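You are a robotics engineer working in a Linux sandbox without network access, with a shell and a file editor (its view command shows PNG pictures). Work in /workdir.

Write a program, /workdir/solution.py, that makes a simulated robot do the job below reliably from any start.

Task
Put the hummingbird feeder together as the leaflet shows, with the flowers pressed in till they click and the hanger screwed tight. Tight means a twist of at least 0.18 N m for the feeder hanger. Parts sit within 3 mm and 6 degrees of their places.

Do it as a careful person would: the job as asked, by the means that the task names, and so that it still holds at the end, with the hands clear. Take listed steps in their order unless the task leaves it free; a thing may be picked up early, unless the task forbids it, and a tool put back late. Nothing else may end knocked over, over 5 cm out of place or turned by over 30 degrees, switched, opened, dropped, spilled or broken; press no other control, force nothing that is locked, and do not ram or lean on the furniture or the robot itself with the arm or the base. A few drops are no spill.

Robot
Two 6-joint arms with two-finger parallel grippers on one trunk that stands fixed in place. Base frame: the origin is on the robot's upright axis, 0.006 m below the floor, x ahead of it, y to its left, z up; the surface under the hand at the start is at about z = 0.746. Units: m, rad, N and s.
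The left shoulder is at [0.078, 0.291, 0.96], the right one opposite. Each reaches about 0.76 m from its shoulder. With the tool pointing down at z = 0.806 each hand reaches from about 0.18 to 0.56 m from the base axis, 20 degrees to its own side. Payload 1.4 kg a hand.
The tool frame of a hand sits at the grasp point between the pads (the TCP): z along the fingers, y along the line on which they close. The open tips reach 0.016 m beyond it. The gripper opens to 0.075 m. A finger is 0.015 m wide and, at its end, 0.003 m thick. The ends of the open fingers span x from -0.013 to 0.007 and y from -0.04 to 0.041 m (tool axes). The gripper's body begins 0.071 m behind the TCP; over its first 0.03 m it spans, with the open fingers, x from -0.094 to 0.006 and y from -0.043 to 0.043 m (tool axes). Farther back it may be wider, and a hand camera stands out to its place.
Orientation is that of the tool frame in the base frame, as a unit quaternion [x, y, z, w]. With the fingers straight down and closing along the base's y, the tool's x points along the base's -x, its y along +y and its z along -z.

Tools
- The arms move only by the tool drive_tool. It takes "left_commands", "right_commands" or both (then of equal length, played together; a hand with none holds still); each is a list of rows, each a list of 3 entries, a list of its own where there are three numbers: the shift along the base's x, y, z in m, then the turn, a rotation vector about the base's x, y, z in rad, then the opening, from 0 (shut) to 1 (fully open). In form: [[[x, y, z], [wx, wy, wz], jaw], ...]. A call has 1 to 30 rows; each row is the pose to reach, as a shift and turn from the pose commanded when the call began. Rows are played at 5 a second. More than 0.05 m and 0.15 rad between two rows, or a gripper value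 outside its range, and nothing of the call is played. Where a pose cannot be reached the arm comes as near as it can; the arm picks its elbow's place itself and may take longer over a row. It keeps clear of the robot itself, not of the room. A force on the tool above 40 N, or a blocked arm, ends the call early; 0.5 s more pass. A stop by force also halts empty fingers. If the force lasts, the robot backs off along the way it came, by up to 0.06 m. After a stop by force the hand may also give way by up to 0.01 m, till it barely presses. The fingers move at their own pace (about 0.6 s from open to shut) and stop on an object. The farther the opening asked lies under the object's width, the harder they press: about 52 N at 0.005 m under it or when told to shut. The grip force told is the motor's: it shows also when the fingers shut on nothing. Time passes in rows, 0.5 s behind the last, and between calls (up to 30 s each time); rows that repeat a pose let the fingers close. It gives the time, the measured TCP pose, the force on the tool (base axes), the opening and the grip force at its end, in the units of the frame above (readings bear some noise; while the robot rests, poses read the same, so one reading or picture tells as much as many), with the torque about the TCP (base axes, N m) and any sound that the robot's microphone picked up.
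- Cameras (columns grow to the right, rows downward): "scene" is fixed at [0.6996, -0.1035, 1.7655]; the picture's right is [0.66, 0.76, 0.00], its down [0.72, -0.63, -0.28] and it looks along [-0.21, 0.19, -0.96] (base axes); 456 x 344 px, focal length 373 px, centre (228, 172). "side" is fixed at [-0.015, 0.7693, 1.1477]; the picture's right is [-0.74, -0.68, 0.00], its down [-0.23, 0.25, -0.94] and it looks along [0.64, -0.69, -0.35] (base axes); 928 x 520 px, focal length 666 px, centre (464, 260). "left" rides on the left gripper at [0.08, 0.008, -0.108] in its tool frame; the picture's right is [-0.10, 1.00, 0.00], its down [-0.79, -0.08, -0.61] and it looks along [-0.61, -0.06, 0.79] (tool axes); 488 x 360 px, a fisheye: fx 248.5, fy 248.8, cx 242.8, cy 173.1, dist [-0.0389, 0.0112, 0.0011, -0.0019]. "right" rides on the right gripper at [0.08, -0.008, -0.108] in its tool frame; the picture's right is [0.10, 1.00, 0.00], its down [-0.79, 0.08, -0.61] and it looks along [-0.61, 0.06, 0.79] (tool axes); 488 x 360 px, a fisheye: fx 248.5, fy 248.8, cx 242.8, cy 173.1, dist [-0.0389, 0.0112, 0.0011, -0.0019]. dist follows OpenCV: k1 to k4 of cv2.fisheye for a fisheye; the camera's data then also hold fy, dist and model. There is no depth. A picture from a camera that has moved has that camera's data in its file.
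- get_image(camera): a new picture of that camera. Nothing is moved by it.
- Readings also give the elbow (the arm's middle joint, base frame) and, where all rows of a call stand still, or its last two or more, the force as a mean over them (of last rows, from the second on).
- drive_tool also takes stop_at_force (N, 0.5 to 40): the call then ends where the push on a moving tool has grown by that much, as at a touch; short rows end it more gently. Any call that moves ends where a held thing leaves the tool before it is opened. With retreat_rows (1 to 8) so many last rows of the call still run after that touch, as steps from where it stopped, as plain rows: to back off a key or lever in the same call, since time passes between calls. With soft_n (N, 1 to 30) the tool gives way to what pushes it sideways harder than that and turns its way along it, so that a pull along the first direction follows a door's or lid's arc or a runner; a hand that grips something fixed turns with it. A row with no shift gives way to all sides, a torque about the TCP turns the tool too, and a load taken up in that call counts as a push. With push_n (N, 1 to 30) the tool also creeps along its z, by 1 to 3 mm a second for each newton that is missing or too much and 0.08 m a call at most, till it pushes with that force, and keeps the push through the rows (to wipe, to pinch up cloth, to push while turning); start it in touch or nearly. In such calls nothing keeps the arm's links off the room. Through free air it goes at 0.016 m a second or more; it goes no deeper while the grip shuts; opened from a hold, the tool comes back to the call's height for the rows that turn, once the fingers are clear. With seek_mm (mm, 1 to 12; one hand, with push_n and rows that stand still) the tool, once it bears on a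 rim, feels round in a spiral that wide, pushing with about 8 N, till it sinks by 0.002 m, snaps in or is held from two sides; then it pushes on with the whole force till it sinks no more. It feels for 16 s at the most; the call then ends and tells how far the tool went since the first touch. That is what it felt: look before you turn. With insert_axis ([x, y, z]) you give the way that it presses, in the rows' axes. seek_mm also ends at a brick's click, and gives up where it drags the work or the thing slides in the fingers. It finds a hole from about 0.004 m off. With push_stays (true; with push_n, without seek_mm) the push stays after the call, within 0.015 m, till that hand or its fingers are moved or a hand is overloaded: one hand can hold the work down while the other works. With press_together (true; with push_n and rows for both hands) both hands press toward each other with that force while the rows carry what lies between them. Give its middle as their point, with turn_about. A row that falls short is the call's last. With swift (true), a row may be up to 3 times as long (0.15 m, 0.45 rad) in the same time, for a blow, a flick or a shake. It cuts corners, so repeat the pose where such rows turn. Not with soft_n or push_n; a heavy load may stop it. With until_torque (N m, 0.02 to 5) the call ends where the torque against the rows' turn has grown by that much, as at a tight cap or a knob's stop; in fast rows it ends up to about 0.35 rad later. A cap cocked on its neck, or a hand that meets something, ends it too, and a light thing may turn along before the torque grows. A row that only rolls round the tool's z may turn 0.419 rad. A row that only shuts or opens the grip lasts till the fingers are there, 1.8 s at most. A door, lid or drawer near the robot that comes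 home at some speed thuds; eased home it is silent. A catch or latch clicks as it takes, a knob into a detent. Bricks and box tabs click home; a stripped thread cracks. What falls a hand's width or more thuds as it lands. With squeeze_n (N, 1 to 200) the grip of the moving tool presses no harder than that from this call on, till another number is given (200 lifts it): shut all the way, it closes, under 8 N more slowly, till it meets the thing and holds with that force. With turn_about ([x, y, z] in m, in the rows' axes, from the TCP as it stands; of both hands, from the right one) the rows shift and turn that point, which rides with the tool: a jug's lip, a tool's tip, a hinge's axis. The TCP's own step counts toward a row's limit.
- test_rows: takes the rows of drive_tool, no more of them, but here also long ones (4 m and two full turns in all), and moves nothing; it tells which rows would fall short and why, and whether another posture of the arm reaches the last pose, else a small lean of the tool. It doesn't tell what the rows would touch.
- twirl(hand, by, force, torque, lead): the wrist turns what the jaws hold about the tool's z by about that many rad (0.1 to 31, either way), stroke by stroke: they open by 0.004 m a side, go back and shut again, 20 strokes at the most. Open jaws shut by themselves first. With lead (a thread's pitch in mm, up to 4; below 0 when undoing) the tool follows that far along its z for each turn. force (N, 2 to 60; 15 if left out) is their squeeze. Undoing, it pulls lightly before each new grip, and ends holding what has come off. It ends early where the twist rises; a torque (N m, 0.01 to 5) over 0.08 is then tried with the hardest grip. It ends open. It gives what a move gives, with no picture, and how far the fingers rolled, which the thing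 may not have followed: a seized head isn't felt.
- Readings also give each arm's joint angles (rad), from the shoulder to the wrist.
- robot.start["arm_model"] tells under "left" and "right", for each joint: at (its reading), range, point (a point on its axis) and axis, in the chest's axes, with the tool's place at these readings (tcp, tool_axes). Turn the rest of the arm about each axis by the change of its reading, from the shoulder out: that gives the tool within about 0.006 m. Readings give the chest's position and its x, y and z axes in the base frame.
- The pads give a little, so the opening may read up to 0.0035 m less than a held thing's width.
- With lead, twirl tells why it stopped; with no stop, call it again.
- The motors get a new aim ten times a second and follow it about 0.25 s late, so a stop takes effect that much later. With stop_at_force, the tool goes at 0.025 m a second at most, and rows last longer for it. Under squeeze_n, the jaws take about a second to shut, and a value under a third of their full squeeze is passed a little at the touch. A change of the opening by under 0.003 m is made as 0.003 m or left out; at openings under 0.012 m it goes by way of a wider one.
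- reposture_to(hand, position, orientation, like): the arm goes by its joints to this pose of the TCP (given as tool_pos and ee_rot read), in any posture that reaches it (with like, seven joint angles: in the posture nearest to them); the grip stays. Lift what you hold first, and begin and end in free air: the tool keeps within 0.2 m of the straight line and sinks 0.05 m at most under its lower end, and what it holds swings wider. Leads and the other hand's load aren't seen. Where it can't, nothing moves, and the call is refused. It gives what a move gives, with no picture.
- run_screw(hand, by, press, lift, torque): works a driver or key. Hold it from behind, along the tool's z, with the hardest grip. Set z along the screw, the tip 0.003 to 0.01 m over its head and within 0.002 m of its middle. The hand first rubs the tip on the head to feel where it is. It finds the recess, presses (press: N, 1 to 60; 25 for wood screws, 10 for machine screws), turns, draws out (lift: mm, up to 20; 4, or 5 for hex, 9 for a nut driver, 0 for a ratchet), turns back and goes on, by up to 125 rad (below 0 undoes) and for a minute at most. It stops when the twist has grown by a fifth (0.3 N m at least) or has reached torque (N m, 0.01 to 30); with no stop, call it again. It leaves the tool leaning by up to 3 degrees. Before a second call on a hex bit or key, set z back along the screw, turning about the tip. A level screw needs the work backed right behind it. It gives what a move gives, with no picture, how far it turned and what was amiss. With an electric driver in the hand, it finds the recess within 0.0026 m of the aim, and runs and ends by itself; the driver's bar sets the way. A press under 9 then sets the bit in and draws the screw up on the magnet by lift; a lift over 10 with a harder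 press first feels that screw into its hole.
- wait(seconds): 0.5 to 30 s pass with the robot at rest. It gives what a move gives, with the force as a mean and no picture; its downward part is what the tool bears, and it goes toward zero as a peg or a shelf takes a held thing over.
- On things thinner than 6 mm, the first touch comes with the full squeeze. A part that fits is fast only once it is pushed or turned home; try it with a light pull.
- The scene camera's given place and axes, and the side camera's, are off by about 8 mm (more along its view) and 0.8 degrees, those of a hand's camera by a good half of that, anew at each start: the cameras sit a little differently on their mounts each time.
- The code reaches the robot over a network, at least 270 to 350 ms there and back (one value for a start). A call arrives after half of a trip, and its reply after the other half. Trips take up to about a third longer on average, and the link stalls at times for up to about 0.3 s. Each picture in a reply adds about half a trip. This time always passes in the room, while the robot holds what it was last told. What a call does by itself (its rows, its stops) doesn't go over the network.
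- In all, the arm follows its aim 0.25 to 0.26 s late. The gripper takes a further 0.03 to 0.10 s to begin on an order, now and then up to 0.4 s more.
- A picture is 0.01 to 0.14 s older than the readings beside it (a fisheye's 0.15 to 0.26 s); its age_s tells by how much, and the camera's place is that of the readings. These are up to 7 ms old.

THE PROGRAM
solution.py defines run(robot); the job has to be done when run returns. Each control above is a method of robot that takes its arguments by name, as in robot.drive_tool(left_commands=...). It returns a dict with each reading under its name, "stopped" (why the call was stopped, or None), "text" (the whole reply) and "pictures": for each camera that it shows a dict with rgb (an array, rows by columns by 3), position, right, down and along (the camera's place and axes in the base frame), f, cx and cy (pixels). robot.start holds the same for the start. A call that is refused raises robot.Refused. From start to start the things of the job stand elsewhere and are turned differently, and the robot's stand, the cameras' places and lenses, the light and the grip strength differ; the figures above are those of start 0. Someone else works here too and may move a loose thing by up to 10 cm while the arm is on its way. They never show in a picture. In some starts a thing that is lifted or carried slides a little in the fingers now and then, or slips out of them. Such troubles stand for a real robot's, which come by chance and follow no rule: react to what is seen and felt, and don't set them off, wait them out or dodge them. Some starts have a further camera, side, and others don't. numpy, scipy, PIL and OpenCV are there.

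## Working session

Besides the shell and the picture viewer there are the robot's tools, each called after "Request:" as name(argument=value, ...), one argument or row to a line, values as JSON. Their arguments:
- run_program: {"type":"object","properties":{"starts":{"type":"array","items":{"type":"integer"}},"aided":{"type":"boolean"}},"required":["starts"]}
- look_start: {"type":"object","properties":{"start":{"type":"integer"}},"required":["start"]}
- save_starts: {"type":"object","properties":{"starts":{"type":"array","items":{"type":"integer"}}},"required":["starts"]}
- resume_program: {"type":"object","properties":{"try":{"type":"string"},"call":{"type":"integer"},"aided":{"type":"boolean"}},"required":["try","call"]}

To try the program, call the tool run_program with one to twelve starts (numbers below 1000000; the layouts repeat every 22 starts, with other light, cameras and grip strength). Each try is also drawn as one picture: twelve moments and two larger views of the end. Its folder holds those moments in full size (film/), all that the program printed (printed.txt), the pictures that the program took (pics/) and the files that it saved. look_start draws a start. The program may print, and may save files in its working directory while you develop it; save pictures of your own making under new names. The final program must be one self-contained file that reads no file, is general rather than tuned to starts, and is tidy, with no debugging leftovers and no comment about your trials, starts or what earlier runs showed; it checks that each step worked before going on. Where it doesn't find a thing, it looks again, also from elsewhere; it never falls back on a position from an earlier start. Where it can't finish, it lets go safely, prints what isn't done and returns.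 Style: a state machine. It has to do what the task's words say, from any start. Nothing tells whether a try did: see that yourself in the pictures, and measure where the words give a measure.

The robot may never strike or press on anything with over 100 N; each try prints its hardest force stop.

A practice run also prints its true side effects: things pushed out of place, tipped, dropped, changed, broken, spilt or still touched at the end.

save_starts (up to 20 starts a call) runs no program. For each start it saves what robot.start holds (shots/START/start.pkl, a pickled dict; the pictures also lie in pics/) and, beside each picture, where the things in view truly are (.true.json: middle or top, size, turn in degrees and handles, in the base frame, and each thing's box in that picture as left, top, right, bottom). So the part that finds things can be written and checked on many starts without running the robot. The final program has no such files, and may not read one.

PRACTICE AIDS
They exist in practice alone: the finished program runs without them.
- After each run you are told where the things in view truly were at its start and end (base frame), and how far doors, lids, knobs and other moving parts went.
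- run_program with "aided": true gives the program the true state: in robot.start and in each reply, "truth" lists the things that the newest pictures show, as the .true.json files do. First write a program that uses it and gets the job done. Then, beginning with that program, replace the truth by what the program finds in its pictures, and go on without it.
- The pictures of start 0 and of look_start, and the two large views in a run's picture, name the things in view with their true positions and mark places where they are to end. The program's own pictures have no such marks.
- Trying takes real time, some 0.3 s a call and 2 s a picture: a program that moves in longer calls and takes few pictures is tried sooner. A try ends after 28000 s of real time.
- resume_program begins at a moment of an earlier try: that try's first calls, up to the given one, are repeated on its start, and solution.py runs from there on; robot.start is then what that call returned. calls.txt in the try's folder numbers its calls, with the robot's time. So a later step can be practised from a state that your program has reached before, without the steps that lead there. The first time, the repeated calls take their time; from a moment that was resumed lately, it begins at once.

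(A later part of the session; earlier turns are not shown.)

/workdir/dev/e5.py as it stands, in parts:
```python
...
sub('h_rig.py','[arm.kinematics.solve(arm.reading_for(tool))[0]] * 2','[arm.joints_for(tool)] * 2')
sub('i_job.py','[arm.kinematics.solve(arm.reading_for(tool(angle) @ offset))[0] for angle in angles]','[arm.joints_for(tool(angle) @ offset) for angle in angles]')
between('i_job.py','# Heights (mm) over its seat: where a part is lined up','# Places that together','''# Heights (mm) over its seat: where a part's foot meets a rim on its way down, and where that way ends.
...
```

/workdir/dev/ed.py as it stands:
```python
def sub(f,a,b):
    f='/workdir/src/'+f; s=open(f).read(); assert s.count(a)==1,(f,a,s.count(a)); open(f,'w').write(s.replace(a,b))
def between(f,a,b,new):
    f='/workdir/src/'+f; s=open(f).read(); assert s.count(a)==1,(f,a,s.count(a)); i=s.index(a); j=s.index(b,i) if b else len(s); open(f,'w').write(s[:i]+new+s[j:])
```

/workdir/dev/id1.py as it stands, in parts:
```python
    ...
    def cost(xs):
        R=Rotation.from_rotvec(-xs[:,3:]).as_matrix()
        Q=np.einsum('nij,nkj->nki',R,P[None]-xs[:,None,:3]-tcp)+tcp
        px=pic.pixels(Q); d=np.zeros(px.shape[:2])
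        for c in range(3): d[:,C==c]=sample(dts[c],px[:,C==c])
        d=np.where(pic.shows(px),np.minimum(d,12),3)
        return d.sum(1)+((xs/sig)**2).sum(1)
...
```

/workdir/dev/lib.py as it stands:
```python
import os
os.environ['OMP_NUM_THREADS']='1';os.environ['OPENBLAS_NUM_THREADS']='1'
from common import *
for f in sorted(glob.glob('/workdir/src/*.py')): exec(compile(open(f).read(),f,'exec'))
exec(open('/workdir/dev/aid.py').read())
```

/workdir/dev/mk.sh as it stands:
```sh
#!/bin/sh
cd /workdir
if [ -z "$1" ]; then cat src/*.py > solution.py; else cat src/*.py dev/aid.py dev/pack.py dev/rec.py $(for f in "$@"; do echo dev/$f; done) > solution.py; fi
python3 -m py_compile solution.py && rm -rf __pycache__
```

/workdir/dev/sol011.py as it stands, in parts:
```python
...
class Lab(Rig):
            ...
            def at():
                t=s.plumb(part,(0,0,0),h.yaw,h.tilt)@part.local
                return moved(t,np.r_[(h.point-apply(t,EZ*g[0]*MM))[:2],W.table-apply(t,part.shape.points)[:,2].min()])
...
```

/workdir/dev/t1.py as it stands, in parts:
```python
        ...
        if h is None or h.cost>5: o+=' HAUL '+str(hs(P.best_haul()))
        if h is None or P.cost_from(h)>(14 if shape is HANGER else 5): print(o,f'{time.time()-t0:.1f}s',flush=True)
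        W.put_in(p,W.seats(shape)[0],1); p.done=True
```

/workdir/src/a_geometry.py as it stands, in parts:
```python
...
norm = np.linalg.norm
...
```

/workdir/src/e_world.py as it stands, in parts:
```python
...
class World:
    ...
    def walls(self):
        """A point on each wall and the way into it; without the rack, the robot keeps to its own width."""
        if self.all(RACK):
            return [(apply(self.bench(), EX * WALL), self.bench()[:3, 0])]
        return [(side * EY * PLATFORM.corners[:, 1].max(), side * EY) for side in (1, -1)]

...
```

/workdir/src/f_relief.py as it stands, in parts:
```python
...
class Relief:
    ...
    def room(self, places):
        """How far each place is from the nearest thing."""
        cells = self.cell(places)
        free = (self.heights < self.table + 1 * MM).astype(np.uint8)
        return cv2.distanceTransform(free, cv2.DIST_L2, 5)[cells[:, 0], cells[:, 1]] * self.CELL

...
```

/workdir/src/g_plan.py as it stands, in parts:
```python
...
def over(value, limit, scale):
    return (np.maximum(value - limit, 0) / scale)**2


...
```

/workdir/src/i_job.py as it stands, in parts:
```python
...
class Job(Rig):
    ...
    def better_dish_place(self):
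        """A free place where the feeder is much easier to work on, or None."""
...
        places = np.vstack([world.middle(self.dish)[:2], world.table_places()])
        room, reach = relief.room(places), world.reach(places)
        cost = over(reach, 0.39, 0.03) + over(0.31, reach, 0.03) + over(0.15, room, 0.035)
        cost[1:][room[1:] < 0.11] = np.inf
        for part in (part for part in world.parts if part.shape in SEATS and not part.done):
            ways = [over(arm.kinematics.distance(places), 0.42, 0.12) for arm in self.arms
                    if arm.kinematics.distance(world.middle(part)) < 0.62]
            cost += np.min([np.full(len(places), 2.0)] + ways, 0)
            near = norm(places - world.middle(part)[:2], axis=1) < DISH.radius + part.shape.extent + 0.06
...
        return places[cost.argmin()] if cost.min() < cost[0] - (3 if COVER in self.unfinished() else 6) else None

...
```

```bash
cd /workdir/dev; sed -i 's/(14 if shape is HANGER else 5)/(15 if shape is HANGER else 6.5)/' t1.py; (python3 t1.py 'range(0,22,2)' > /tmp/a.txt 2>&1 & python3 t1.py 'range(1,22,2)' > /tmp/b.txt 2>&1; wait); cat /tmp/a.txt /tmp/b.txt | tr '\n' ' ' | sed 's/== /\n/g; s/ \+/ /g; s/ r0 g20//g; s/ t-\?0//g; s/ rack//g'
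```

```text
0 dish l [564 196 812] y-15 p25 c0.1 -> [ 0.29 -0.14] flower r=0.406 r [377 -46 757] y120 p-30 t-180 r0 g16 c2.2 total 16.1 2.0s ant guard r=0.692 l [691 15 758] y-30 p50 c4.6 total 9.7 2.4s 
2 dish r [490 -49 806] y30 p20 c0.1 -> [ 0.33 -0.02] flower r=0.704 r [744 -135 762] y15 p55 c2.8 total 8.3 2.0s flower r=0.724 None HAUL r [746 -68 759] y27 p58 r-44 g9 c9.3 0.5s 
4 dish l [503 139 806] y-15 p20 c0.1 -> [0.31 0.08] flower r=0.698 r [726 -92 762] y15 p55 c2.0 total 7.5 1.9s 
6 dish l [390 226 800] y-15 p25 c0.1 -> [ 0.32 -0.15] flower r=0.483 l [502 104 745] y-120 p-30 t-180 c1.4 total 15.3 2.0s 
8 dish r [469 -39 798] y30 p20 c0.1 -> [ 0.33 -0.02] 
10 dish l [468 110 796] y-30 p15 c0.1 -> [0.32 0.12] 
12 
14 
16 dish l [487 82 800] y-30 p20 c0.1 -> [0.33 0.02] 
18 dish l [574 61 798] y-30 p30 c0.2 -> [ 0.31 -0.11] flower r=0.477 r [536 -264 742] y-90 p-30 t180 c1.4 total 15.0 2.1s 
20 flower r=0.721 None HAUL l [725 20 759] y-31 p58 r44 g9 c8.9 0.5s 
1 dish l [477 77 797] y-30 p20 c0.1 -> [0.32 0.04] hanger r=0.396 None HAUL r [424 -85 747] y11 p20 c0.1 0.3s 
3 dish l [613 114 800] y-15 p35 c0.3 -> [ 0.3 -0.07] 
5 dish r [540 209 804] y45 p60 c2.0 -> [ 0.47 -0.34] hanger r=0.321 None HAUL r [395 -232 753] y27 p10 c0.1 2.8s 
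7 
9 dish l [621 172 797] y-15 p30 c0.2 -> [ 0.44 -0.39] flower r=0.466 r [524 -253 742] y90 p-30 t180 c1.3 total 15.0 2.2s 
11 dish l [486 85 799] y-30 p20 c0.1 -> [0.32 0.05] 
13 dish r [574 73 803] y30 p45 c0.6 -> [ 0.43 -0.44] flower r=0.486 r [541 -231 748] y105 p-30 t180 c1.4 total 15.3 2.2s hanger r=0.236 None HAUL r [288 -281 753] y-10 p0 c0.2 2.7s 
15 flower r=0.491 r [545 -220 742] y-90 p-30 t180 c1.4 total 15.1 1.9s ant guard r=0.681 r [688 -37 744] y30 p50 c1.5 total 6.6 2.4s 
17 dish l [563 185 813] y-15 p25 c0.1 -> [ 0.3 -0.04] 
19 dish r [603 -33 803] y30 p35 c0.5 -> [0.3 0.03] 
21 dish l [468 117 814] y-30 p20 c0.1 -> [ 0.3 -0.07] 
```

```bash
cd /workdir/dev; python3 - <<'E'
from ed import *
sub('i_job.py','''        cost[1:][room[1:] < 0.11] = np.inf
''','''        cost += sum(over(0.27, (at[:2] - places) @ way[:2], 0.03) for at, way in world.walls())
        cost += over(norm(places - places[0], axis=1), 0.1, 0.3)
        cost[1:][room[1:] < 0.11] = np.inf
''')
E
./mk.sh trace.py; (python3 t1.py '[5,9,0,12]' > /tmp/a.txt 2>&1 & python3 t1.py '[13,3,7,20]' > /tmp/b.txt 2>&1; wait); cat /tmp/a.txt /tmp/b.txt | tr '\n' ' ' | sed 's/== /\n/g; s/ \+/ /g; s/ r0 g20//g; s/ t-\?0//g; s/ rack//g'
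```

```text
5 dish l [540 209 804] y-15 p20 c0.1 -> [0.36 0.31] 
9 dish l [621 172 797] y-15 p30 c0.2 -> [0.37 0.35] flower r=0.466 r [524 -253 742] y90 p-30 t180 c1.3 total 15.1 2.1s 
0 dish l [564 196 812] y-15 p25 c0.1 -> [ 0.29 -0.14] flower r=0.406 r [377 -46 757] y120 p-30 t-180 r0 g16 c2.2 total 16.1 2.1s ant guard r=0.692 l [691 15 758] y-30 p50 c4.6 total 9.7 2.5s 
12 
13 dish l [574 73 803] y-30 p30 c0.2 -> [0.34 0.17] flower r=0.486 r [541 -231 748] y-90 p-35 t-180 c1.8 total 15.1 2.1s 
3 dish l [613 114 800] y-15 p35 c0.3 -> [ 0.3 -0.07] 
7 
20 flower r=0.721 None HAUL l [725 20 759] y-31 p58 r44 g9 c8.9 0.5s 
```

```bash
cd /workdir && wc -l src/*.py solution.py && ls
```

```text
   176 src/a_geometry.py
   106 src/b_picture.py
   263 src/c_shapes.py
   108 src/d_fit.py
   433 src/e_world.py
    52 src/f_relief.py
   210 src/f_scout.py
   199 src/g_plan.py
   252 src/h_rig.py
   536 src/i_job.py
  2423 solution.py
  4758 total
dev
pics
runs
shots
solution.py
src
start0
```

```bash
cd /workdir && cat src/i_job.py
```

```text
# ---------------------------------------------------------------------------
# The state machine
# ---------------------------------------------------------------------------
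class State(Enum):
    SURVEY = "survey"            # find the large things and calibrate the arms on them
    SEARCH = "search"            # inspect unexplained colour; sweep the table for what is missing
    CHOOSE = "choose"            # take the leaflet's next step
    APPROACH = "approach"        # plan a grasp and look at the part from just above it
    GRASP = "grasp"
    CARRY = "carry"              # to the feeder, or to a free spot for a better grasp
    SET_DOWN = "set_down"
    INSERT = "insert"            # over the rod, into a port or onto the stud
    VERIFY = "verify"            # see that the part sits in its place
    PRESS = "press"              # a flower, till it clicks
    SCREW = "screw"              # the hanger, by one stroke
    CHECK = "check"              # look the finished feeder over
    RECOVER = "recover"
    GIVE_UP = "give_up"
    DONE = "done"


# Heights (mm) over its seat: where a part's foot meets a rim on its way down, and where that way ends.
DESCENTS = {COVER: (58, 46, -1), FLOWER: (10.7, 4), GUARD: (27, 15, -1), HANGER: (11, 4)}
# Places that together cover the table: arm, bearing (degrees, outward) and distance.
SWEEP = [(hand, *place) for hand in HANDS for place in
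         ((-35, 0.3), (-35, 0.55), (-10, 0.62), (-5, 0.42), (15, 0.6), (10, 0.22), (35, 0.45), (70, 0.32))]
TIGHT = 0.25                     # N m, with a margin over the 0.18 that is asked
MAX_SETBACKS, MAX_STEPS = 25, 500


class Job(Rig):
    """Each state is a method that does one step, checks it and returns the next state."""

    def __init__(self, robot):
        super().__init__(robot)
        self.arms = list(self.world.arms.values())
        self.arm, self.part = self.arms[0], None         # the arm at work, and the part that it works on
        self.pick = self.goal = None                     # the holds in which that is taken and let go
        self.planned, self.proper = None, True           # the pose that the pick is for; False: a mere pinch
        self.dish_place = None                           # where the dish is being moved to
        self.clues, self.inspected, self.swept = [], [], 0
        self.screwed, self.twists = 0.0, [0.0]           # how far the hanger has turned, and against what
        self.setbacks = 0

    def run(self):
        state = State.SURVEY
        for _ in range(MAX_STEPS):
            if state is State.DONE:
                return
            try:
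                state = getattr(self, state.value)()
            except Setback as setback:
                print(f"{state.value}: {setback}")
                self.setbacks += 1
                state = State.RECOVER if self.setbacks < MAX_SETBACKS else State.GIVE_UP
        self.give_up()

    @property
    def dish(self):
        return self.world.one(DISH)

    @property
    def holding(self):
        return self.part in self.world.parts and self.part.holder is self.arm

    def unfinished(self):
        """The shapes that are not all home yet, in the leaflet's order."""
        return [shape for shape in SEATS if sum(part.done for part in self.world.all(shape)) < COUNTS[shape]]

    def jostled(self, shift, turn):
        """Allows for the feeder having slid (mm) and turned (degrees) under a touch."""
        self.world.loosen(self.dish, spread_of([shift, shift, 0], [0, 0, turn]))
        for cover in (part for part in self.world.all(COVER) if part.holder is self.dish):
            self.world.loosen(cover, spread_of([0.2, 0.2, 0], [0, 0, turn]))

    # -- finding the parts ---------------------------------------------------
    def survey(self):
        world = self.world
        for camera in ("scene", *HANDS):
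            if not world.all(RACK):
                self.scout(camera)
        for arm in sorted(self.arms, key=lambda arm: -arm.side * arm.tool[1, 3]):
            self.park(arm)
        self.clues = self.scout("scene").clues()
        for arm in self.arms:
            marks = [world.middle(part) for part in world.parts if part.shape in (DISH, COVER, RACK)]
            marks = sorted(marks, key=arm.kinematics.distance) or [np.array([0.45, 0.15 * arm.side, world.table])]
            for opening in (45 * MM, FULL_OPENING):
                self.open(arm, opening)
                world.see_fingers(self.picture(arm.name))
            for mark, distance, swing in zip((marks[:2] * 3), (0.32, 0.26, 0.22), (0, -0.3, 0.4)):
                scout = self.view(mark, [arm], distance, swing * arm.side)
                if scout:
                    world.see_fingers(scout.picture)
        return State.SEARCH

    def fresh(self, clues, inspected):
        """The clues that have not been inspected and that no known part accounts for."""
        small = [part for part in self.world.parts if part.shape.extent < 0.05]
        return [clue for clue in clues if all(norm((clue - place)[:2]) > 0.02 for place in inspected)
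                and all(norm((clue - self.world.middle(part))[:2]) > part.shape.extent + 6 * MM for part in small)]

    def inspect(self, clue):
        """Looks at a clue, and from other sides too while it stays unexplained."""
        self.inspected.append(clue)
        for swing in (0, 0.9, -0.9):
            scout = self.view(clue, self.arms, 0.19, swing)
            if not scout or all(norm((other - clue)[:2]) > 0.05 for other in self.fresh(scout.clues(), [])):
                break

    def search(self):
        world = self.world
        self.clues = sorted(self.fresh(self.clues, self.inspected), key=lambda clue: norm(clue - self.arm.tool[:3, 3]))
        if self.clues and world.missing():
            self.inspect(self.clues[0])
            return State.SEARCH
        stuck = any(all(part.done for part in world.all(shape)) for shape in [RACK, DISH] + self.unfinished()[:1])
        if self.swept < len(SWEEP) * (2 if stuck else bool(world.missing() and self.part is None)):
            if self.swept % 8 == 0:
                for arm in self.arms:
                    self.park(arm)
                self.clues, self.inspected = self.scout("scene").clues(), []
            hand, bearing, distance = SWEEP[self.swept % len(SWEEP)]
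            arm, self.swept = world.arms[hand], self.swept + 1
            place = arm.kinematics.base + distance * rot(EZ * bearing * DEG * arm.side)[:, 0]
            scout = self.view(np.r_[place[:2], world.table], [arm], 0.28)
            self.clues += scout.clues() if scout else []
            world.fallen.update(shape for shape in world.missing() if shape in SEATS)
            return State.SEARCH
        if stuck:
            return State.GIVE_UP
        self.swept = 0
        return State.CHOOSE

    # -- choosing what to do -------------------------------------------------
    def choose(self):
        world = self.world
        if not self.unfinished():
            return State.CHECK
        self.clues = self.fresh(self.scout("scene").clues(), self.inspected)
        parts = [part for part in world.all(self.unfinished()[0]) if not part.done]
        if self.clues or not parts:
            return State.SEARCH
        self.part = min(parts, key=lambda part: (
            part.holder is None, len(part.failures) // 3, world.rests(part),
            world.reach(world.middle(part)) + 0.1 * tilt_of(world.pose(part))))
        if self.part.holder is not None:
            return State.VERIFY
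        unladen = world.rests(self.part) and not any(hanger.holder for hanger in world.all(HANGER))
        self.dish_place = self.better_dish_place() if unladen and len(self.dish.failures) < 4 else None
        if self.dish_place is not None:
            self.part = self.dish
        return State.APPROACH

    def better_dish_place(self):
        """A free place where the feeder is much easier to work on, or None."""
        world, relief = self.world, Relief(self.world, 1.5 * MM, self.dish)
        places = np.vstack([world.middle(self.dish)[:2], world.table_places()])
        room, reach = relief.room(places), world.reach(places)
        cost = over(reach, 0.39, 0.03) + over(0.31, reach, 0.03) + over(0.15, room, 0.035)
        cost += sum(over(0.27, (at[:2] - places) @ way[:2], 0.03) for at, way in world.walls())
        cost += over(norm(places - places[0], axis=1), 0.1, 0.3)
        cost[1:][room[1:] < 0.11] = np.inf
        for part in (part for part in world.parts if part.shape in SEATS and not part.done):
            ways = [over(arm.kinematics.distance(places), 0.42, 0.12) for arm in self.arms
                    if arm.kinematics.distance(world.middle(part)) < 0.62]
            cost += np.min([np.full(len(places), 2.0)] + ways, 0)
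            near = norm(places - world.middle(part)[:2], axis=1) < DISH.radius + part.shape.extent + 0.06
            cost += 4 * max(len(part.failures) - 1, 0) * near
        return places[cost.argmin()] if cost.min() < cost[0] - (3 if COVER in self.unfinished() else 6) else None

    def planner(self):
        """A planner for the part that knows the holds in which it can reach its goal."""
        world, shape = self.world, self.part.shape
        planner = Planner(world, self.part)
        if shape is DISH:
            planner.add_goals(planner.holds(DISH.resting(self.dish_place, world.table, 0)))
            return planner
        for holder, point in world.seats(shape):
            at = pose(apply(world.pose(holder), point))
            if shape is HANGER:          # upright, with room for a half turn clockwise
                for arm in self.arms:
                    yaws = arm.kinematics.bearing(at[:3, 3]) + np.array([90, 45, 0, -45, -90]) * DEG
                    holds = [hold for hold in planner.holds(at, yaws, [0.0]) if hold.arm is arm]
                    planner.add_goals([holds[0].dearer(holds[2].cost)] if len(holds) == len(yaws) else [])
            else:                        # tipped forward, so that the camera sees under the part
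                holds = planner.holds(at, pitches=np.arange(0, 46, 5) * DEG)
                solids, gap = world.solids([self.part]), apply(at, circle(7, DESCENTS[shape][0] + 3, 8))
                for hold in holds:
                    blind = hidden_by(solids, (hold.tool @ hold.arm.mount)[:3, 3], gap).any()
                    planner.add_goals([hold.dearer(((hold.pitch - 20 * DEG) / (18 * DEG))**2 + 3 * blind)])
        return planner

    # -- moving a part -------------------------------------------------------
    def approach(self):
        world, part, planner = self.world, self.part, self.planner()
        self.pick, self.proper = planner.best_pick(), True
        if part is not self.dish and (self.pick is None or self.pick.cost > 5):
            pinch = planner.best_haul()
            if pinch and (self.pick is None or pinch.cost < self.pick.cost - 1):
                self.pick, self.proper = pinch, False
        if self.pick is None:
            raise Setback(f"no way to take up the {part.shape.name}")
        self.arm, self.planned = self.pick.arm, world.pose(part)
        self.servos[self.arm].opening = min(self.pick.opening + 14 * MM, FULL_OPENING)
        self.travel(self.arm, moved(self.pick.tool, EZ * HOVER))
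        scout = self.scout(self.arm.name)
        if part not in world.parts or not scout.support(part):
            self.lose(part)
            raise Setback(f"the {part.shape.name} is not where it was")
        change = step_to(self.planned, world.pose(part))
        if (norm(change[:3]) > 6 * MM or angle_between(self.planned[:3, 2], world.pose(part)[:3, 2]) > 10 * DEG
                or not self.clear(self.grasp_pose(), self.pick.opening)):
            return State.APPROACH
        return State.GRASP

    def clear(self, tool, opening):
        return Relief(self.world, 0, self.part).clearance(tool[None], gripper_at(opening).points)[0] > 0

    def lose(self, part):
        """Forgets a part's place, and has the search begin there."""
        self.clues, self.inspected = [np.r_[self.world.middle(part)[:2], self.world.table + 0.015]], []
        if part.shape is not DISH:
            self.world.remove(part)
            self.world.fallen.add(part.shape)

    def grasp_pose(self):
        """The planned grasp, carried over to where the part is now seen."""
        now, lever = self.world.pose(self.part), EZ * self.pick.grip.height
        turn = turn_onto(self.planned[:3, 2], now[:3, 2])[2] if abs(now[2, 2]) < 0.7 and self.proper else 0.0
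        return self.pick._replace(point=self.pick.point + apply(now, lever) - apply(self.planned, lever),
                                  yaw=self.pick.yaw + turn).tool

    def grasp(self):
        world, part, arm = self.world, self.part, self.arm
        self.servos[arm].opening = self.pick.opening
        for height, tolerance in ((16 * MM, 2.5 * MM), (0, 1.2 * MM)):
            for _ in range(3):
                self.settle(arm, moved(self.grasp_pose(), EZ * height), tolerance, 4)
                seen = self.look(arm, part)[part].support > 0.4
                miss = step_to(arm.tool, moved(self.grasp_pose(), EZ * height))[:3]
                if not seen or norm(miss) < 2 * tolerance:
                    break
            if not seen or norm(miss) > 3 * tolerance:
                raise Setback(f"the {part.shape.name} is not between the fingers")
        self.shut(arm)
        if not self.grips(part.shape):
            raise Setback(f"the fingers missed the {part.shape.name}")
        self.take(part)
        self.rise(arm, 0.03)
        self.look(arm, part)
        self.goal = None
        return State.CARRY if self.proper else State.SET_DOWN

    def grips(self, shape):
        """Whether the fingers' opening fits this shape."""
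        return 0.35 * GRIPS[shape].width < self.arm.width < GRIPS[shape].width + (3 if self.proper else 8) * MM

    def take(self, part):
        """The shut fingers have centred the part between them."""
        self.world.attach(part, self.arm)
        self.world.loosen(part, spread_of([0.8, 1.5, 0.8], [1.5, 1.5, 1.5], self.arm.tool[:3, :3]))
        if part.shape is FLOWER:
            part.spin_known = False
            self.world.loosen(part, spread_of([0] * 3, [2, 2, 10], self.world.pose(part)[:3, :3]))

    def carry(self):
        local = self.part.local
        slid = wrap(np.arctan2(-local[0, 2], -local[2, 2]) - self.pick.pitch + self.pick.tilt)
        held = self.pick._replace(pitch=self.pick.pitch + slid * (abs(slid) > 6 * DEG))
        self.goal, final = self.planner().best_release(held)
        if self.goal is None:
            raise Setback(f"no place for the {self.part.shape.name} as it is held")
        return State.INSERT if final and self.part is not self.dish else State.SET_DOWN

    def plumb(self, hold):
        """The pose of the part in the hand when it has the hold's tilt and place."""
        at = hold.tool @ self.part.local
        at = pose(axes=rot(turn_onto(at[:3, 2], -tool_axes(hold.yaw, hold.tilt)[:, 2])) @ at[:3, :3])
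        return moved(at, hold.point - at[:3, 2] * hold.grip.height)

    def watch(self):
        """Scouts from over the goal; the part in the hand may have slid on the way."""
        world, part, arm = self.world, self.part, self.arm
        world.loosen(part, spread_of([0.7, 0.3, 0.7], [1, 3, 1], arm.tool[:3, :3]))
        scout = self.scout(arm.name)
        if not scout.support(part):
            self.look(arm, part)
        if not self.grips(part.shape):
            raise Setback(f"the {part.shape.name} has left the fingers")
        return scout

    def set_down(self):
        world, part, arm = self.world, self.part, self.arm
        height = self.pick.point[2] - apply(self.pick.tool, self.load_points(arm))[:, 2].min()
        hold = self.goal or Planner(world, part).best_drop(self.pick, height + 2 * MM, np.inf)
        if hold is None:
            raise Setback(f"no free place for the {part.shape.name}")

        def tool(height):
            at = self.plumb(hold) @ inv(part.local) if self.goal else hold.tool
            return moved(at, EZ * (world.table + height - apply(at, self.load_points(arm))[:, 2].min()))

        self.travel(arm, tool(0.03))
        self.watch()
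        if self.headroom(arm, tool(0)) < -6 * MM:
            raise Setback("the place to set down is taken")
        self.glide(arm, tool(5 * MM))
        self.glide(arm, tool(0), 0.003, free=False)
        world.attach(part, None)
        self.open(arm, hold.opening)
        self.rise(arm, HOVER)
        at = world.pose(part)
        foot, fall = apply(at, part.shape.points), part.shape.rest_near(at) - tilt_of(at)
        world.put_down(part, turned(at, unit(cross(EZ, at[:3, 2])) * fall, foot[foot[:, 2].argmin()]), 4)
        if not self.scout(arm.name).support(part) and part in world.parts:
            self.view(world.middle(part), self.arms)
        return State.CHOOSE

    # -- putting the feeder together -----------------------------------------
    def insert(self):
        world, part, arm, hold = self.world, self.part, self.arm, self.goal
        seat = min(world.seats(part.shape), key=lambda seat: norm(apply(world.pose(seat[0]), seat[1]) - hold.point))
        if part.shape is COVER:          # a port over a spoke, as in the leaflet
            spin = inv(world.pose(self.dish)) @ self.plumb(hold)
            hold = hold._replace(yaw=hold.yaw - wrap(np.arctan2(spin[1, 0], spin[0, 0]), 18 * DEG))
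        *rims, end = DESCENTS[part.shape]
        top = rims[0] + 5

        def tool(height):
            place = apply(world.pose(seat[0]), seat[1]) + EZ * height * MM
            return pose(place, self.plumb(hold)[:3, :3]) @ inv(part.local)

        self.travel(arm, tool(top + 20))
        scout = self.watch()
        if not any(scout.support(thing) for thing in world.parts if thing is self.dish or thing.rides_on(self.dish)):
            raise Setback("the feeder is not where it was")
        if norm((tool(0)[:3, 3] - hold.tool[:3, 3])[:2]) > 0.025:
            return State.CARRY
        for _ in range(4):
            for tries in (1, 2):
                self.settle(arm, tool(top), 1 * MM, tries)
                self.look(arm, part, self.dish)
            self.settle(arm, tool(top), 1 * MM, 3)
            if all(self.feel_in(arm, tool(rim)) for rim in rims):
                self.glide(arm, tool(end), free=False)
                if step_to(tool(end), arm.tool)[2] < 3.5 * MM:
                    break
            self.glide(arm, moved(arm.tool, EZ * step_to(arm.tool, tool(top + 4))[2]))
            self.jostled(3, 3)
            world.loosen(part, spread_of([0.7] * 3, [1, 3, 1], arm.tool[:3, :3]))
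        else:
            raise Setback(f"the {part.shape.name} does not go in")
        self.jostled(3, 3)
        if part.shape is HANGER:
            self.screwed, self.twists = 0.0, [0.0]
            return State.SCREW
        world.put_in(part, seat, 1.5)
        self.open(arm, hold.opening)
        self.rise(arm, 0.025 if part.shape is FLOWER else HOVER)
        return State.VERIFY

    def seated(self, part, fits):
        """Whether the part has been seen in its place on the feeder."""
        height = SEATS[part.shape] + (PORTS[0, 2] if part.shape is FLOWER else 0)
        return (part in fits and fits[part].good and tilt_of(part.local) < 5 * DEG
                and abs(part.local[2, 3] - height) < (4 if part.shape is HANGER and not part.done else 2.5) * MM)

    def verify(self):
        world, part = self.world, self.part
        fits = self.look(self.arm, self.dish)
        for swing in (0, 0.8):
            if not self.seated(part, fits):
                scout = self.view(world.middle(part), self.arms, 0.17, swing)
                fits = scout.fits if scout else fits
        if not self.seated(part, fits):
            self.lose(part)
            raise Setback(f"the {part.shape.name} is not in its place")
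        part.done = part.shape in (COVER, GUARD) or part.clicked
        return State.CHOOSE if part.done else State.PRESS if part.shape is FLOWER else State.SCREW

    def press(self):
        world, flower = self.world, self.part
        holds = Planner(world, flower).holds(world.pose(flower), pitches=np.arange(15, 46, 5) * DEG)
        if not holds:
            raise Setback("no way to press the flower")
        hold = min(holds, key=lambda hold: hold.cost + hold.pitch
                   + norm(step_to(hold.arm.tool, hold.tool) * [9, 9, 9, 1, 1, 1]))
        arm = self.arm = hold.arm

        def tool(height):            # the edge of the shut fingertips over the flower's middle
            top = apply(world.pose(flower), EZ * FLOWER.height) + EZ * height
            return pose(top, hold.tool[:3, :3]) @ pose(np.array([-6, 0, -16]) * MM)

        self.servos[arm].opening = 0.0
        self.travel(arm, tool(0.022))
        self.settle(arm, tool(8 * MM), 1.5 * MM)
        self.glide(arm, tool(-1 * MM), 0.003, free=False)
        for push in (7, 11, 15, 20, 25, 29):
            self.bear_down(arm, push)
            flower.clicked = "snap" in " ".join(self.sounds).split("pop")[-1]
            if flower.clicked:
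                break
        self.bear_down(arm, 0)
        self.sounds.clear()
        self.rise(arm, 0.03)
        self.open(arm, 60 * MM)
        self.jostled(3, 4)
        world.loosen(flower, spread_of([0.3, 0.3, 1], [1, 1, 3]))
        flower.presses += 1
        if not self.seated(flower, self.look(arm, self.dish)):
            return State.VERIFY
        if not flower.clicked and flower.presses < 2:
            raise Setback("the flower has not clicked")
        flower.done = True
        return State.CHOOSE

    def screw(self):
        world, hanger = self.world, self.part
        arm = self.arm = hanger.holder if self.holding else min(
            self.arms, key=lambda arm: arm.kinematics.distance(world.middle(self.dish)) - 0.1 * (arm is self.arm))
        bearing, seat = arm.kinematics.bearing(world.middle(self.dish)), (self.dish, EZ * SEATS[HANGER])

        def tool(angle):
            proud = max(3 * MM - self.screwed / (2 * np.pi) * MM, 0)
            point = apply(world.pose(self.dish), seat[1] + EZ * (proud + GRIPS[HANGER].height))
            return Hold(point, bearing + angle * DEG, 0.0, 0.0, GRIPS[HANGER]).tool

        def turn(start, end, push, offset=np.eye(4)):
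            angles = np.linspace(start, end, int(abs(end - start) / 7) + 2)[1:]
            path = [arm.joints_for(tool(angle) @ offset) for angle in angles]
            self.follow(arm, path + path[-1:], push, free=False)

        if not self.holding:
            self.servos[arm].opening = 44 * MM
            if norm(step_to(arm.tool, tool(90)) * [1, 1, 1, 0.05, 0.05, 0.05]) > 0.015:
                self.travel(arm, moved(tool(90), EZ * 0.08))
                self.look(arm, self.dish)
            self.settle(arm, tool(90), 1.5 * MM)
            self.shut(arm)
            if not self.grips(HANGER):
                raise Setback("the fingers missed the hanger")
        grip = inv(arm.tool) @ world.pose(hanger)
        offset = pose(-apply(grip, EZ * GRIPS[HANGER].height) * [1, 0, 0])
        world.put_in(hanger, seat, 1.5)

        # Once the thread has caught, a firm push keeps the dish from turning along.
        angle, push = 90, 9 if self.screwed < 2.5 * np.pi else 28 if self.screwed < 8.5 * np.pi else 33
        self.bear_down(arm, push)
        while angle > -90 and not hanger.done:
            step = min(60 if push < 20 else 30 if self.twists[-1] < TIGHT / 2 else 12, angle + 90)
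            turn(angle, angle - step, push, offset)
            angle, self.screwed = angle - step, self.screwed + step * DEG
            self.twists.append(arm.moment[2])
            hanger.done = sum(twist > TIGHT for twist in self.twists[-4:]) >= 2
        self.bear_down(arm, 0)
        self.open(arm, 44 * MM)
        self.jostled(4, 10)
        self.dish.spin_known &= max(self.twists) < TIGHT / 2
        if hanger.done:
            self.rise(arm, 0.09)
            return State.CHOOSE
        if self.screwed > 16 * np.pi:
            raise Setback("the hanger does not come tight")
        turn(angle, 90, 0)
        self.look(arm, self.dish)
        return State.SCREW

    def check(self):
        world = self.world
        unseen = [part for part in world.parts if part.done]
        for swing in (0, 0.9, -0.9):
            scout = self.view(world.middle(self.dish), self.arms, 0.22, swing) if unseen else None
            unseen = [part for part in unseen if not (scout and self.seated(part, scout.fits))]
        for part in unseen:
            part.done = False
        if unseen:
            raise Setback("not seen in place: " + ", ".join(part.shape.name for part in unseen))
        for arm in self.arms:
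            self.park(arm)
        silent = sum(not flower.clicked for flower in world.all(FLOWER))
        print(f"Not done: no click was heard from {silent} of the flowers" if silent else "The feeder is put together.")
        return State.DONE

    # -- when things go wrong ------------------------------------------------
    def lift_clear(self):
        headroom = self.headroom(self.arm, self.arm.tool)
        if headroom < 0.02:
            self.rise(self.arm, min(0.03 - headroom, 0.1))

    def recover(self):
        world, part, arm = self.world, self.part, self.arm
        if part is None:
            return State.SURVEY
        part.failures.append(self.pick.tool if self.pick else arm.tool)
        self.jostled(2, 2)
        self.bear_down(arm, 0)
        if self.holding and self.grips(part.shape):
            self.lift_clear()
            self.scout("scene")
            self.goal = None
            return State.SET_DOWN
        if self.holding:
            if part is self.dish:
                world.put_down(part, DISH.resting(world.middle(part), world.table, 0, rotvec(world.pose(part))[2]), 10)
            self.lose(part)
        self.open(arm, max(arm.width, GRIPS[part.shape].width + 12 * MM))
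        self.lift_clear()
        if part in world.parts:
            scout = self.view(world.middle(part), self.arms, swing=0.5 * (-1)**len(part.failures))
            if scout and part.holder is None and not scout.support(part):
                self.lose(part)
        elif self.clues:
            scout = self.view(self.clues.pop(), [arm], 0.24)
            self.clues = scout.clues() if scout else []
        return State.SEARCH

    def give_up(self):
        """Lowers what is held till it rests on something, lets go and clears the hands."""
        arm = self.arm
        try:
            if self.holding:
                self.glide(arm, moved(arm.tool, -EZ * max(self.headroom(arm, arm.tool), 0)), free=False)
                self.world.attach(self.part, None)
            self.open(arm, arm.width + 15 * MM)
            self.lift_clear()
            for arm in self.arms:
                self.park(arm)
        except Setback as setback:
            print(f"give_up: {setback}")
        print("Not done: " + ", ".join(shape.name for shape in self.unfinished()))
        return State.DONE


def run(robot):
    Job(robot).run()
```

```bash
cd /workdir && cat src/h_rig.py
```

```text
# ---------------------------------------------------------------------------
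# Moving and looking
# ---------------------------------------------------------------------------
FULL_OPENING = 75 * MM
GENTLE_SQUEEZE, FULL_SQUEEZE = 22, 200


class Setback(Exception):
    """A step did not work."""


class Servo:
    """Turns wanted joint readings into rows, allowing for the joints' friction and softness."""

    SLACK = np.array([2.0, 6.5, 2.5, 4.5, 4.0, 4.0]) * 1e-3      # rad by which a joint trails
    GIVE = 1 / np.array([80, 80, 80, 10, 10, 10])                # rad for each N m

    def __init__(self, arm):
        self.arm, self.kinematics = arm, arm.kinematics
        self.opening, self.trim = FULL_OPENING, np.zeros(6)
        self.restart()

    def restart(self):
        """Takes the measured pose as the commanded one, till the next few moves tell better."""
        self.moves = 0
        self.command, self.aim = self.arm.reading, self.kinematics.solve(self.arm.reading)[0]
        self.lag, self.push = np.zeros(6), 0.0

    def commands(self, path, push):
        """The poses to command for a path, none farther from the last than a row can go."""
        commands = [self.command]
        for joints, self.push in zip(path, np.linspace(self.push, push, len(path) + 1)[1:]):
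            self.lag = np.clip(self.lag + 2 * (joints - self.aim), -self.SLACK, self.SLACK)
            self.aim, last = joints, commands[-1]
            strain = -self.push * self.GIVE * self.kinematics.jacobian(joints)[2]
            step = step_to(last, self.kinematics.chain(joints + self.lag + self.trim + strain)[0])
            count = int(max(norm(step[:3]) / 0.048, norm(step[3:]) / 0.145)) + 1
            commands += [moved(last, step * (i + 1) / count) for i in range(count)]
        return commands[1:]

    def rows(self, commands):
        steps, self.command = [step_to(self.command, command) for command in commands], commands[-1]
        jaw = float(np.clip(self.opening / FULL_OPENING, 0, 1))
        return [[step[:3].tolist(), step[3:].tolist(), jaw] for step in steps]

    def correct(self):
        """Learns from where a move through free air has ended."""
        self.moves += 1
        if self.moves <= 3:
            miss = step_to(self.kinematics.chain(self.aim)[0], self.arm.reading)
            self.command = moved(self.command, miss / (self.moves + 0.5))
        else:
            miss = self.aim - self.kinematics.solve(self.arm.reading)[0]
            self.trim = np.clip(self.trim + 0.25 * np.clip(miss, -0.012, 0.012), -0.04, 0.04)


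class Rig:
    """Drives the arms and takes pictures, and keeps the world up to date."""

    def __init__(self, robot):
        self.robot, self.world = robot, World(robot.start)
        self.servos = {arm: Servo(arm) for arm in self.world.arms.values()}
        self.sounds = []

    def call(self, control, **arguments):
        try:
            reply = getattr(self.robot, control)(**arguments)
        except self.robot.Refused as refusal:
            raise Setback(f"{control} was refused: {refusal}") from refusal
        if control != "get_image":
            self.world.read(reply)
        if reply.get("heard"):
            self.sounds.append(str(reply["heard"]))
        return reply

    def picture(self, camera):
        picture = Picture(camera, self.call("get_image", camera=camera)["pictures"][camera])
        if camera in HANDS:
            arm = self.world.arms[camera]
            arm.reading = picture.given @ inv(arm.given_mount)
        self.world.aim(picture)
        return picture

    def look(self, arm, *loose):
        """Learns from a hand's picture; the parts named may have shifted a little."""
        world, picture = self.world, self.picture(arm.name)
        fits = world.see(picture)
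        for part in (part for part in loose if part in fits and not fits[part].good):
            held = part.holder is arm
            shift = spread_of([4, 1.5, 4], [4, 15, 8], arm.tool[:3, :3]) if held else spread_of([6, 6, 1], [1, 1, 6])
            fit = world.match(picture, part, shift)
            if fit.good:
                world.loosen(part, shift)
                world.accept(part, fit)
                fits[part] = fit
        return fits

    def scout(self, camera):
        return Scout(self.world, self.picture(camera)).update()

    def drive(self, arm, commands, **options):
        reply = self.call("drive_tool", **{arm.name + "_commands": self.servos[arm].rows(commands)}, **options)
        if reply["stopped"]:
            self.servos[arm].restart()
            raise Setback(reply["stopped"])
        return reply

    def follow(self, arm, path, push=0.0, free=True):
        """Drives through joint readings, a row for each, while the downward push (N) changes evenly."""
        commands = self.servos[arm].commands(path, push)
        for i in range(0, len(commands), 30):
            self.drive(arm, commands[i:i + 30])
        if free and norm(arm.force) < 4:
            self.servos[arm].correct()

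    def bear_down(self, arm, push):
        self.follow(arm, [self.servos[arm].aim] * 4, push, free=False)

    def open(self, arm, opening):
        self.servos[arm].opening = min(opening, FULL_OPENING)
        for _ in range(3):
            self.drive(arm, [self.servos[arm].command])
            if abs(arm.width - self.servos[arm].opening) < 2 * MM:
                break

    def shut(self, arm):
        """Shuts the fingers gently, and then firmly."""
        self.servos[arm].opening = 0.0
        for _ in range(3):
            reply = self.drive(arm, [self.servos[arm].command] * 3, squeeze_n=GENTLE_SQUEEZE)
            if reply[arm.name + "_grasp_force"] > 0.6 * GENTLE_SQUEEZE:
                break
        self.drive(arm, [self.servos[arm].command] * 2, squeeze_n=FULL_SQUEEZE)

    def glide(self, arm, tool, pace=0.008, **options):
        """Goes straight to a true pose, by at most the pace in a row."""
        kinematics = arm.kinematics
        origin = kinematics.chain(self.servos[arm].aim)[0]
        step = step_to(origin, arm.reading_for(tool))
        count = int(1.5 * max(norm(step[:3]) / pace, norm(step[3:]) / 0.1)) + 2
        shares = (1 - np.cos(np.linspace(0, np.pi, count + 1)[1:])) / 2
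        return self.follow(arm, kinematics.solve(np.array([moved(origin, step * s) for s in shares]))[0], **options)

    def settle(self, arm, tool, tolerance=1.0 * MM, tries=5):
        """Glides to a pose and corrects the place till it is within the tolerance (twice that in height)."""
        for _ in range(tries):
            self.glide(arm, tool, 0.005)
            if norm(step_to(arm.tool, tool)[:3] * [1, 1, 0.5]) < tolerance:
                break

    def feel_in(self, arm, tool):
        """Lowers a part past the rim that it meets at this pose; if it catches, it circles under a light push."""
        centre = moved(tool, -EZ * 2.2 * MM)
        self.glide(arm, moved(tool, -EZ * 5 * MM), 0.003, free=False)
        for radius in (0, 4, -5, 6, -7, 8, None):
            miss = step_to(tool, arm.tool)[:3]
            if miss[2] < -3.5 * MM or radius is None:
                return miss[2] < -3.5 * MM
            centre = moved(centre, np.clip(-0.5 * miss, -2 * MM, 2 * MM) * [1, 1, 0])
            shifts = [*circle(abs(radius), 0, 10 if radius else 2)[::-1 if radius < 0 else 1], np.zeros(3)]
            self.follow(arm, [arm.joints_for(moved(centre, shift)) for shift in shifts], 2.3, free=False)

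    def load_points(self, arm):
        """Points on the gripper and on what it carries, in the tool frame."""
        points = [gripper_at(round(width, 3)).points for width in {arm.width, max(arm.width, self.servos[arm].opening)}]
        for part in self.world.parts:
            if part.rides_on(arm):
                points.append(apply(inv(arm.tool) @ self.world.pose(part), [np.zeros(3), *part.shape.points]))
        return np.vstack(points)

    def headroom(self, arm, tool):
        """How far the gripper and its load would be over what lies beneath them."""
        return Relief(self.world, 0).clearance(tool[None], self.load_points(arm))[0]

    def raised(self, arm, tool, height):
        """Joint readings for the tool lifted to that height, drawn in or tipped up as needed."""
        ahead = rot(EZ * arm.kinematics.bearing(tool[:3, 3]))
        rise = max(height - tool[2, 3], 0)
        stretch = max(arm.kinematics.distance(tool[:3, 3]) - 0.6, 0)
        tool = moved(tool, -ahead[:, 0] * min(stretch, 2 * rise))
        changes = sorted(((inward, tip) for inward in np.arange(-0.06, 0.2, 0.02) for tip in np.arange(0, 1.2, 0.15)),
                         key=lambda c: abs(c[0]) + 0.15 * c[1])
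        joints, room = arm.posture(np.array([moved(tool, np.r_[EZ * rise - inward * ahead[:, 0], -tip * ahead[:, 1]])
                                             for inward, tip in changes]))
        return joints[(room > min(0.03, rise)).argmax()]

    def route(self, arm, tool):
        """Joint readings along the lowest clear way, up, across and down, to a true pose."""
        goal, room = arm.posture(tool)
        if room < -0.06:
            raise Setback(f"the {arm.name} arm cannot reach there")
        tight, roomy, points = Relief(self.world, 1.5 * MM), Relief(self.world, 14 * MM), self.load_points(arm)
        ends = tight.clearance(np.array([arm.tool, tool]), points)
        for order, height in product(range(3), min(arm.tool[2, 3], tool[2, 3]) + np.arange(0, 0.3, 0.02)):
            up, down = self.raised(arm, arm.tool, height), self.raised(arm, tool, height)
            corners = [arm.joints, up, (up, np.r_[up[0], down[1:]], np.r_[down[0], up[1:]])[order], down, goal]
            joints = [arm.joints]
            for a, b in zip(corners, corners[1:]):
                steps = np.array([arm.kinematics.jacobian(q) @ (b - a) for q in np.linspace(a, b, 4)])
                count = max(norm(steps[:, :3], axis=1).max() / 0.035, norm(steps[:, 3:], axis=1).max() / 0.125)
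                joints += list(np.linspace(a, b, 4 * int(count + 0.9) + 1)[1:])
            tools = np.array([arm.stand @ arm.kinematics.chain(q + arm.errors[Arm.OFFSET])[0] for q in joints])
            away = np.array([norm(tools[:, :2, 3] - end[:2, 3], axis=1)
                             + 0.05 * norm(tools[:, :3, :3] - end[:3, :3], axis=(1, 2)) for end in tools[[0, -1]]])
            ends = np.minimum(ends, tight.clearance(tools[[0, -1]], points))
            wanted = np.minimum(0.025, (ends[:, None] - 3 * MM + 0.2 * away).min(0))
            if ((tight.clearance(tools, points) > wanted).all()
                    and (roomy.clearance(tools[away.min(0) > 0.09], points) > 0).all()):
                return joints[4:-1:4] + joints[-2:-1] + [arm.joints_for(tool)] * 2
        raise Setback(f"no clear way for the {arm.name} arm")

    def travel(self, arm, tool):
        """Brings the other arm out of the way, and this one to a true pose."""
        self.park(self.world.arms[OTHER[arm.name]])
        self.follow(arm, self.route(arm, tool))

    def rise(self, arm, by):
        """Goes straight up, as far as the arm can go of this distance."""
        heights = np.arange(by, 0, -0.005)
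        room = arm.posture(np.array([moved(arm.tool, EZ * height) for height in heights]))[1]
        self.glide(arm, moved(arm.tool, EZ * heights[(room > -0.04).argmax() if room.max() > -0.04 else -1]))

    def park(self, arm):
        """Folds the arm, turned as far outward as the wall allows."""
        tools = [pose(arm.kinematics.base + rot(EZ * bearing) @ [0.2, 0, 0.07], tool_axes(bearing, 22 * DEG))
                 for bearing in np.array([36, 24, 12, 0]) * DEG * arm.side]
        if all(norm((tool - arm.tool)[:3, 3]) > 0.04 for tool in tools):
            clear = (tool for tool in tools if all((at - tool[:3, 3]) @ way > 0.15 for at, way in self.world.walls()))
            self.follow(arm, self.route(arm, next(clear, tools[-1])))

    def view(self, place, arms, distance=0.2, swing=0.0):
        """Points a hand camera at a place from about this distance, and scouts its picture."""
        relief, views = Relief(self.world, 20 * MM), []
        for arm, far, side, rise in product(arms, (0, 0.04, 0.08, 0.14, 0.2), (0, -0.5, 0.5), range(25, 80, 9)):
            bearing = arm.kinematics.bearing(place)
            yaw = bearing + swing + side
            eye = place - (distance + far) * tool_axes(yaw, (90 - rise) * DEG)[:, 2]
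            axes = tool_axes(yaw, (67 - rise) * DEG)
            tool = pose(eye - axes @ arm.mount[:3, 3], axes)
            joints, room = arm.posture(tool)
            if room > 0.08 and joints[2] > 0.9 and arm.keeps_apart(tool) and tool[2, 3] > relief.table + 0.085:
                cost = far / 0.04 + 2 * abs(side) + abs(rise - 52) / 12 + 3 * arm.kinematics.distance(place)
                views.append((cost, arm, tool))
        for _, arm, tool in sorted(views, key=lambda view: view[0]):
            if relief.clearance(tool[None], self.load_points(arm))[0] > 0.04:
                if not any(part.holder is arm for part in self.world.parts):
                    self.servos[arm].opening = FULL_OPENING
                self.travel(arm, tool)
                return self.scout(arm.name)
        return None
```

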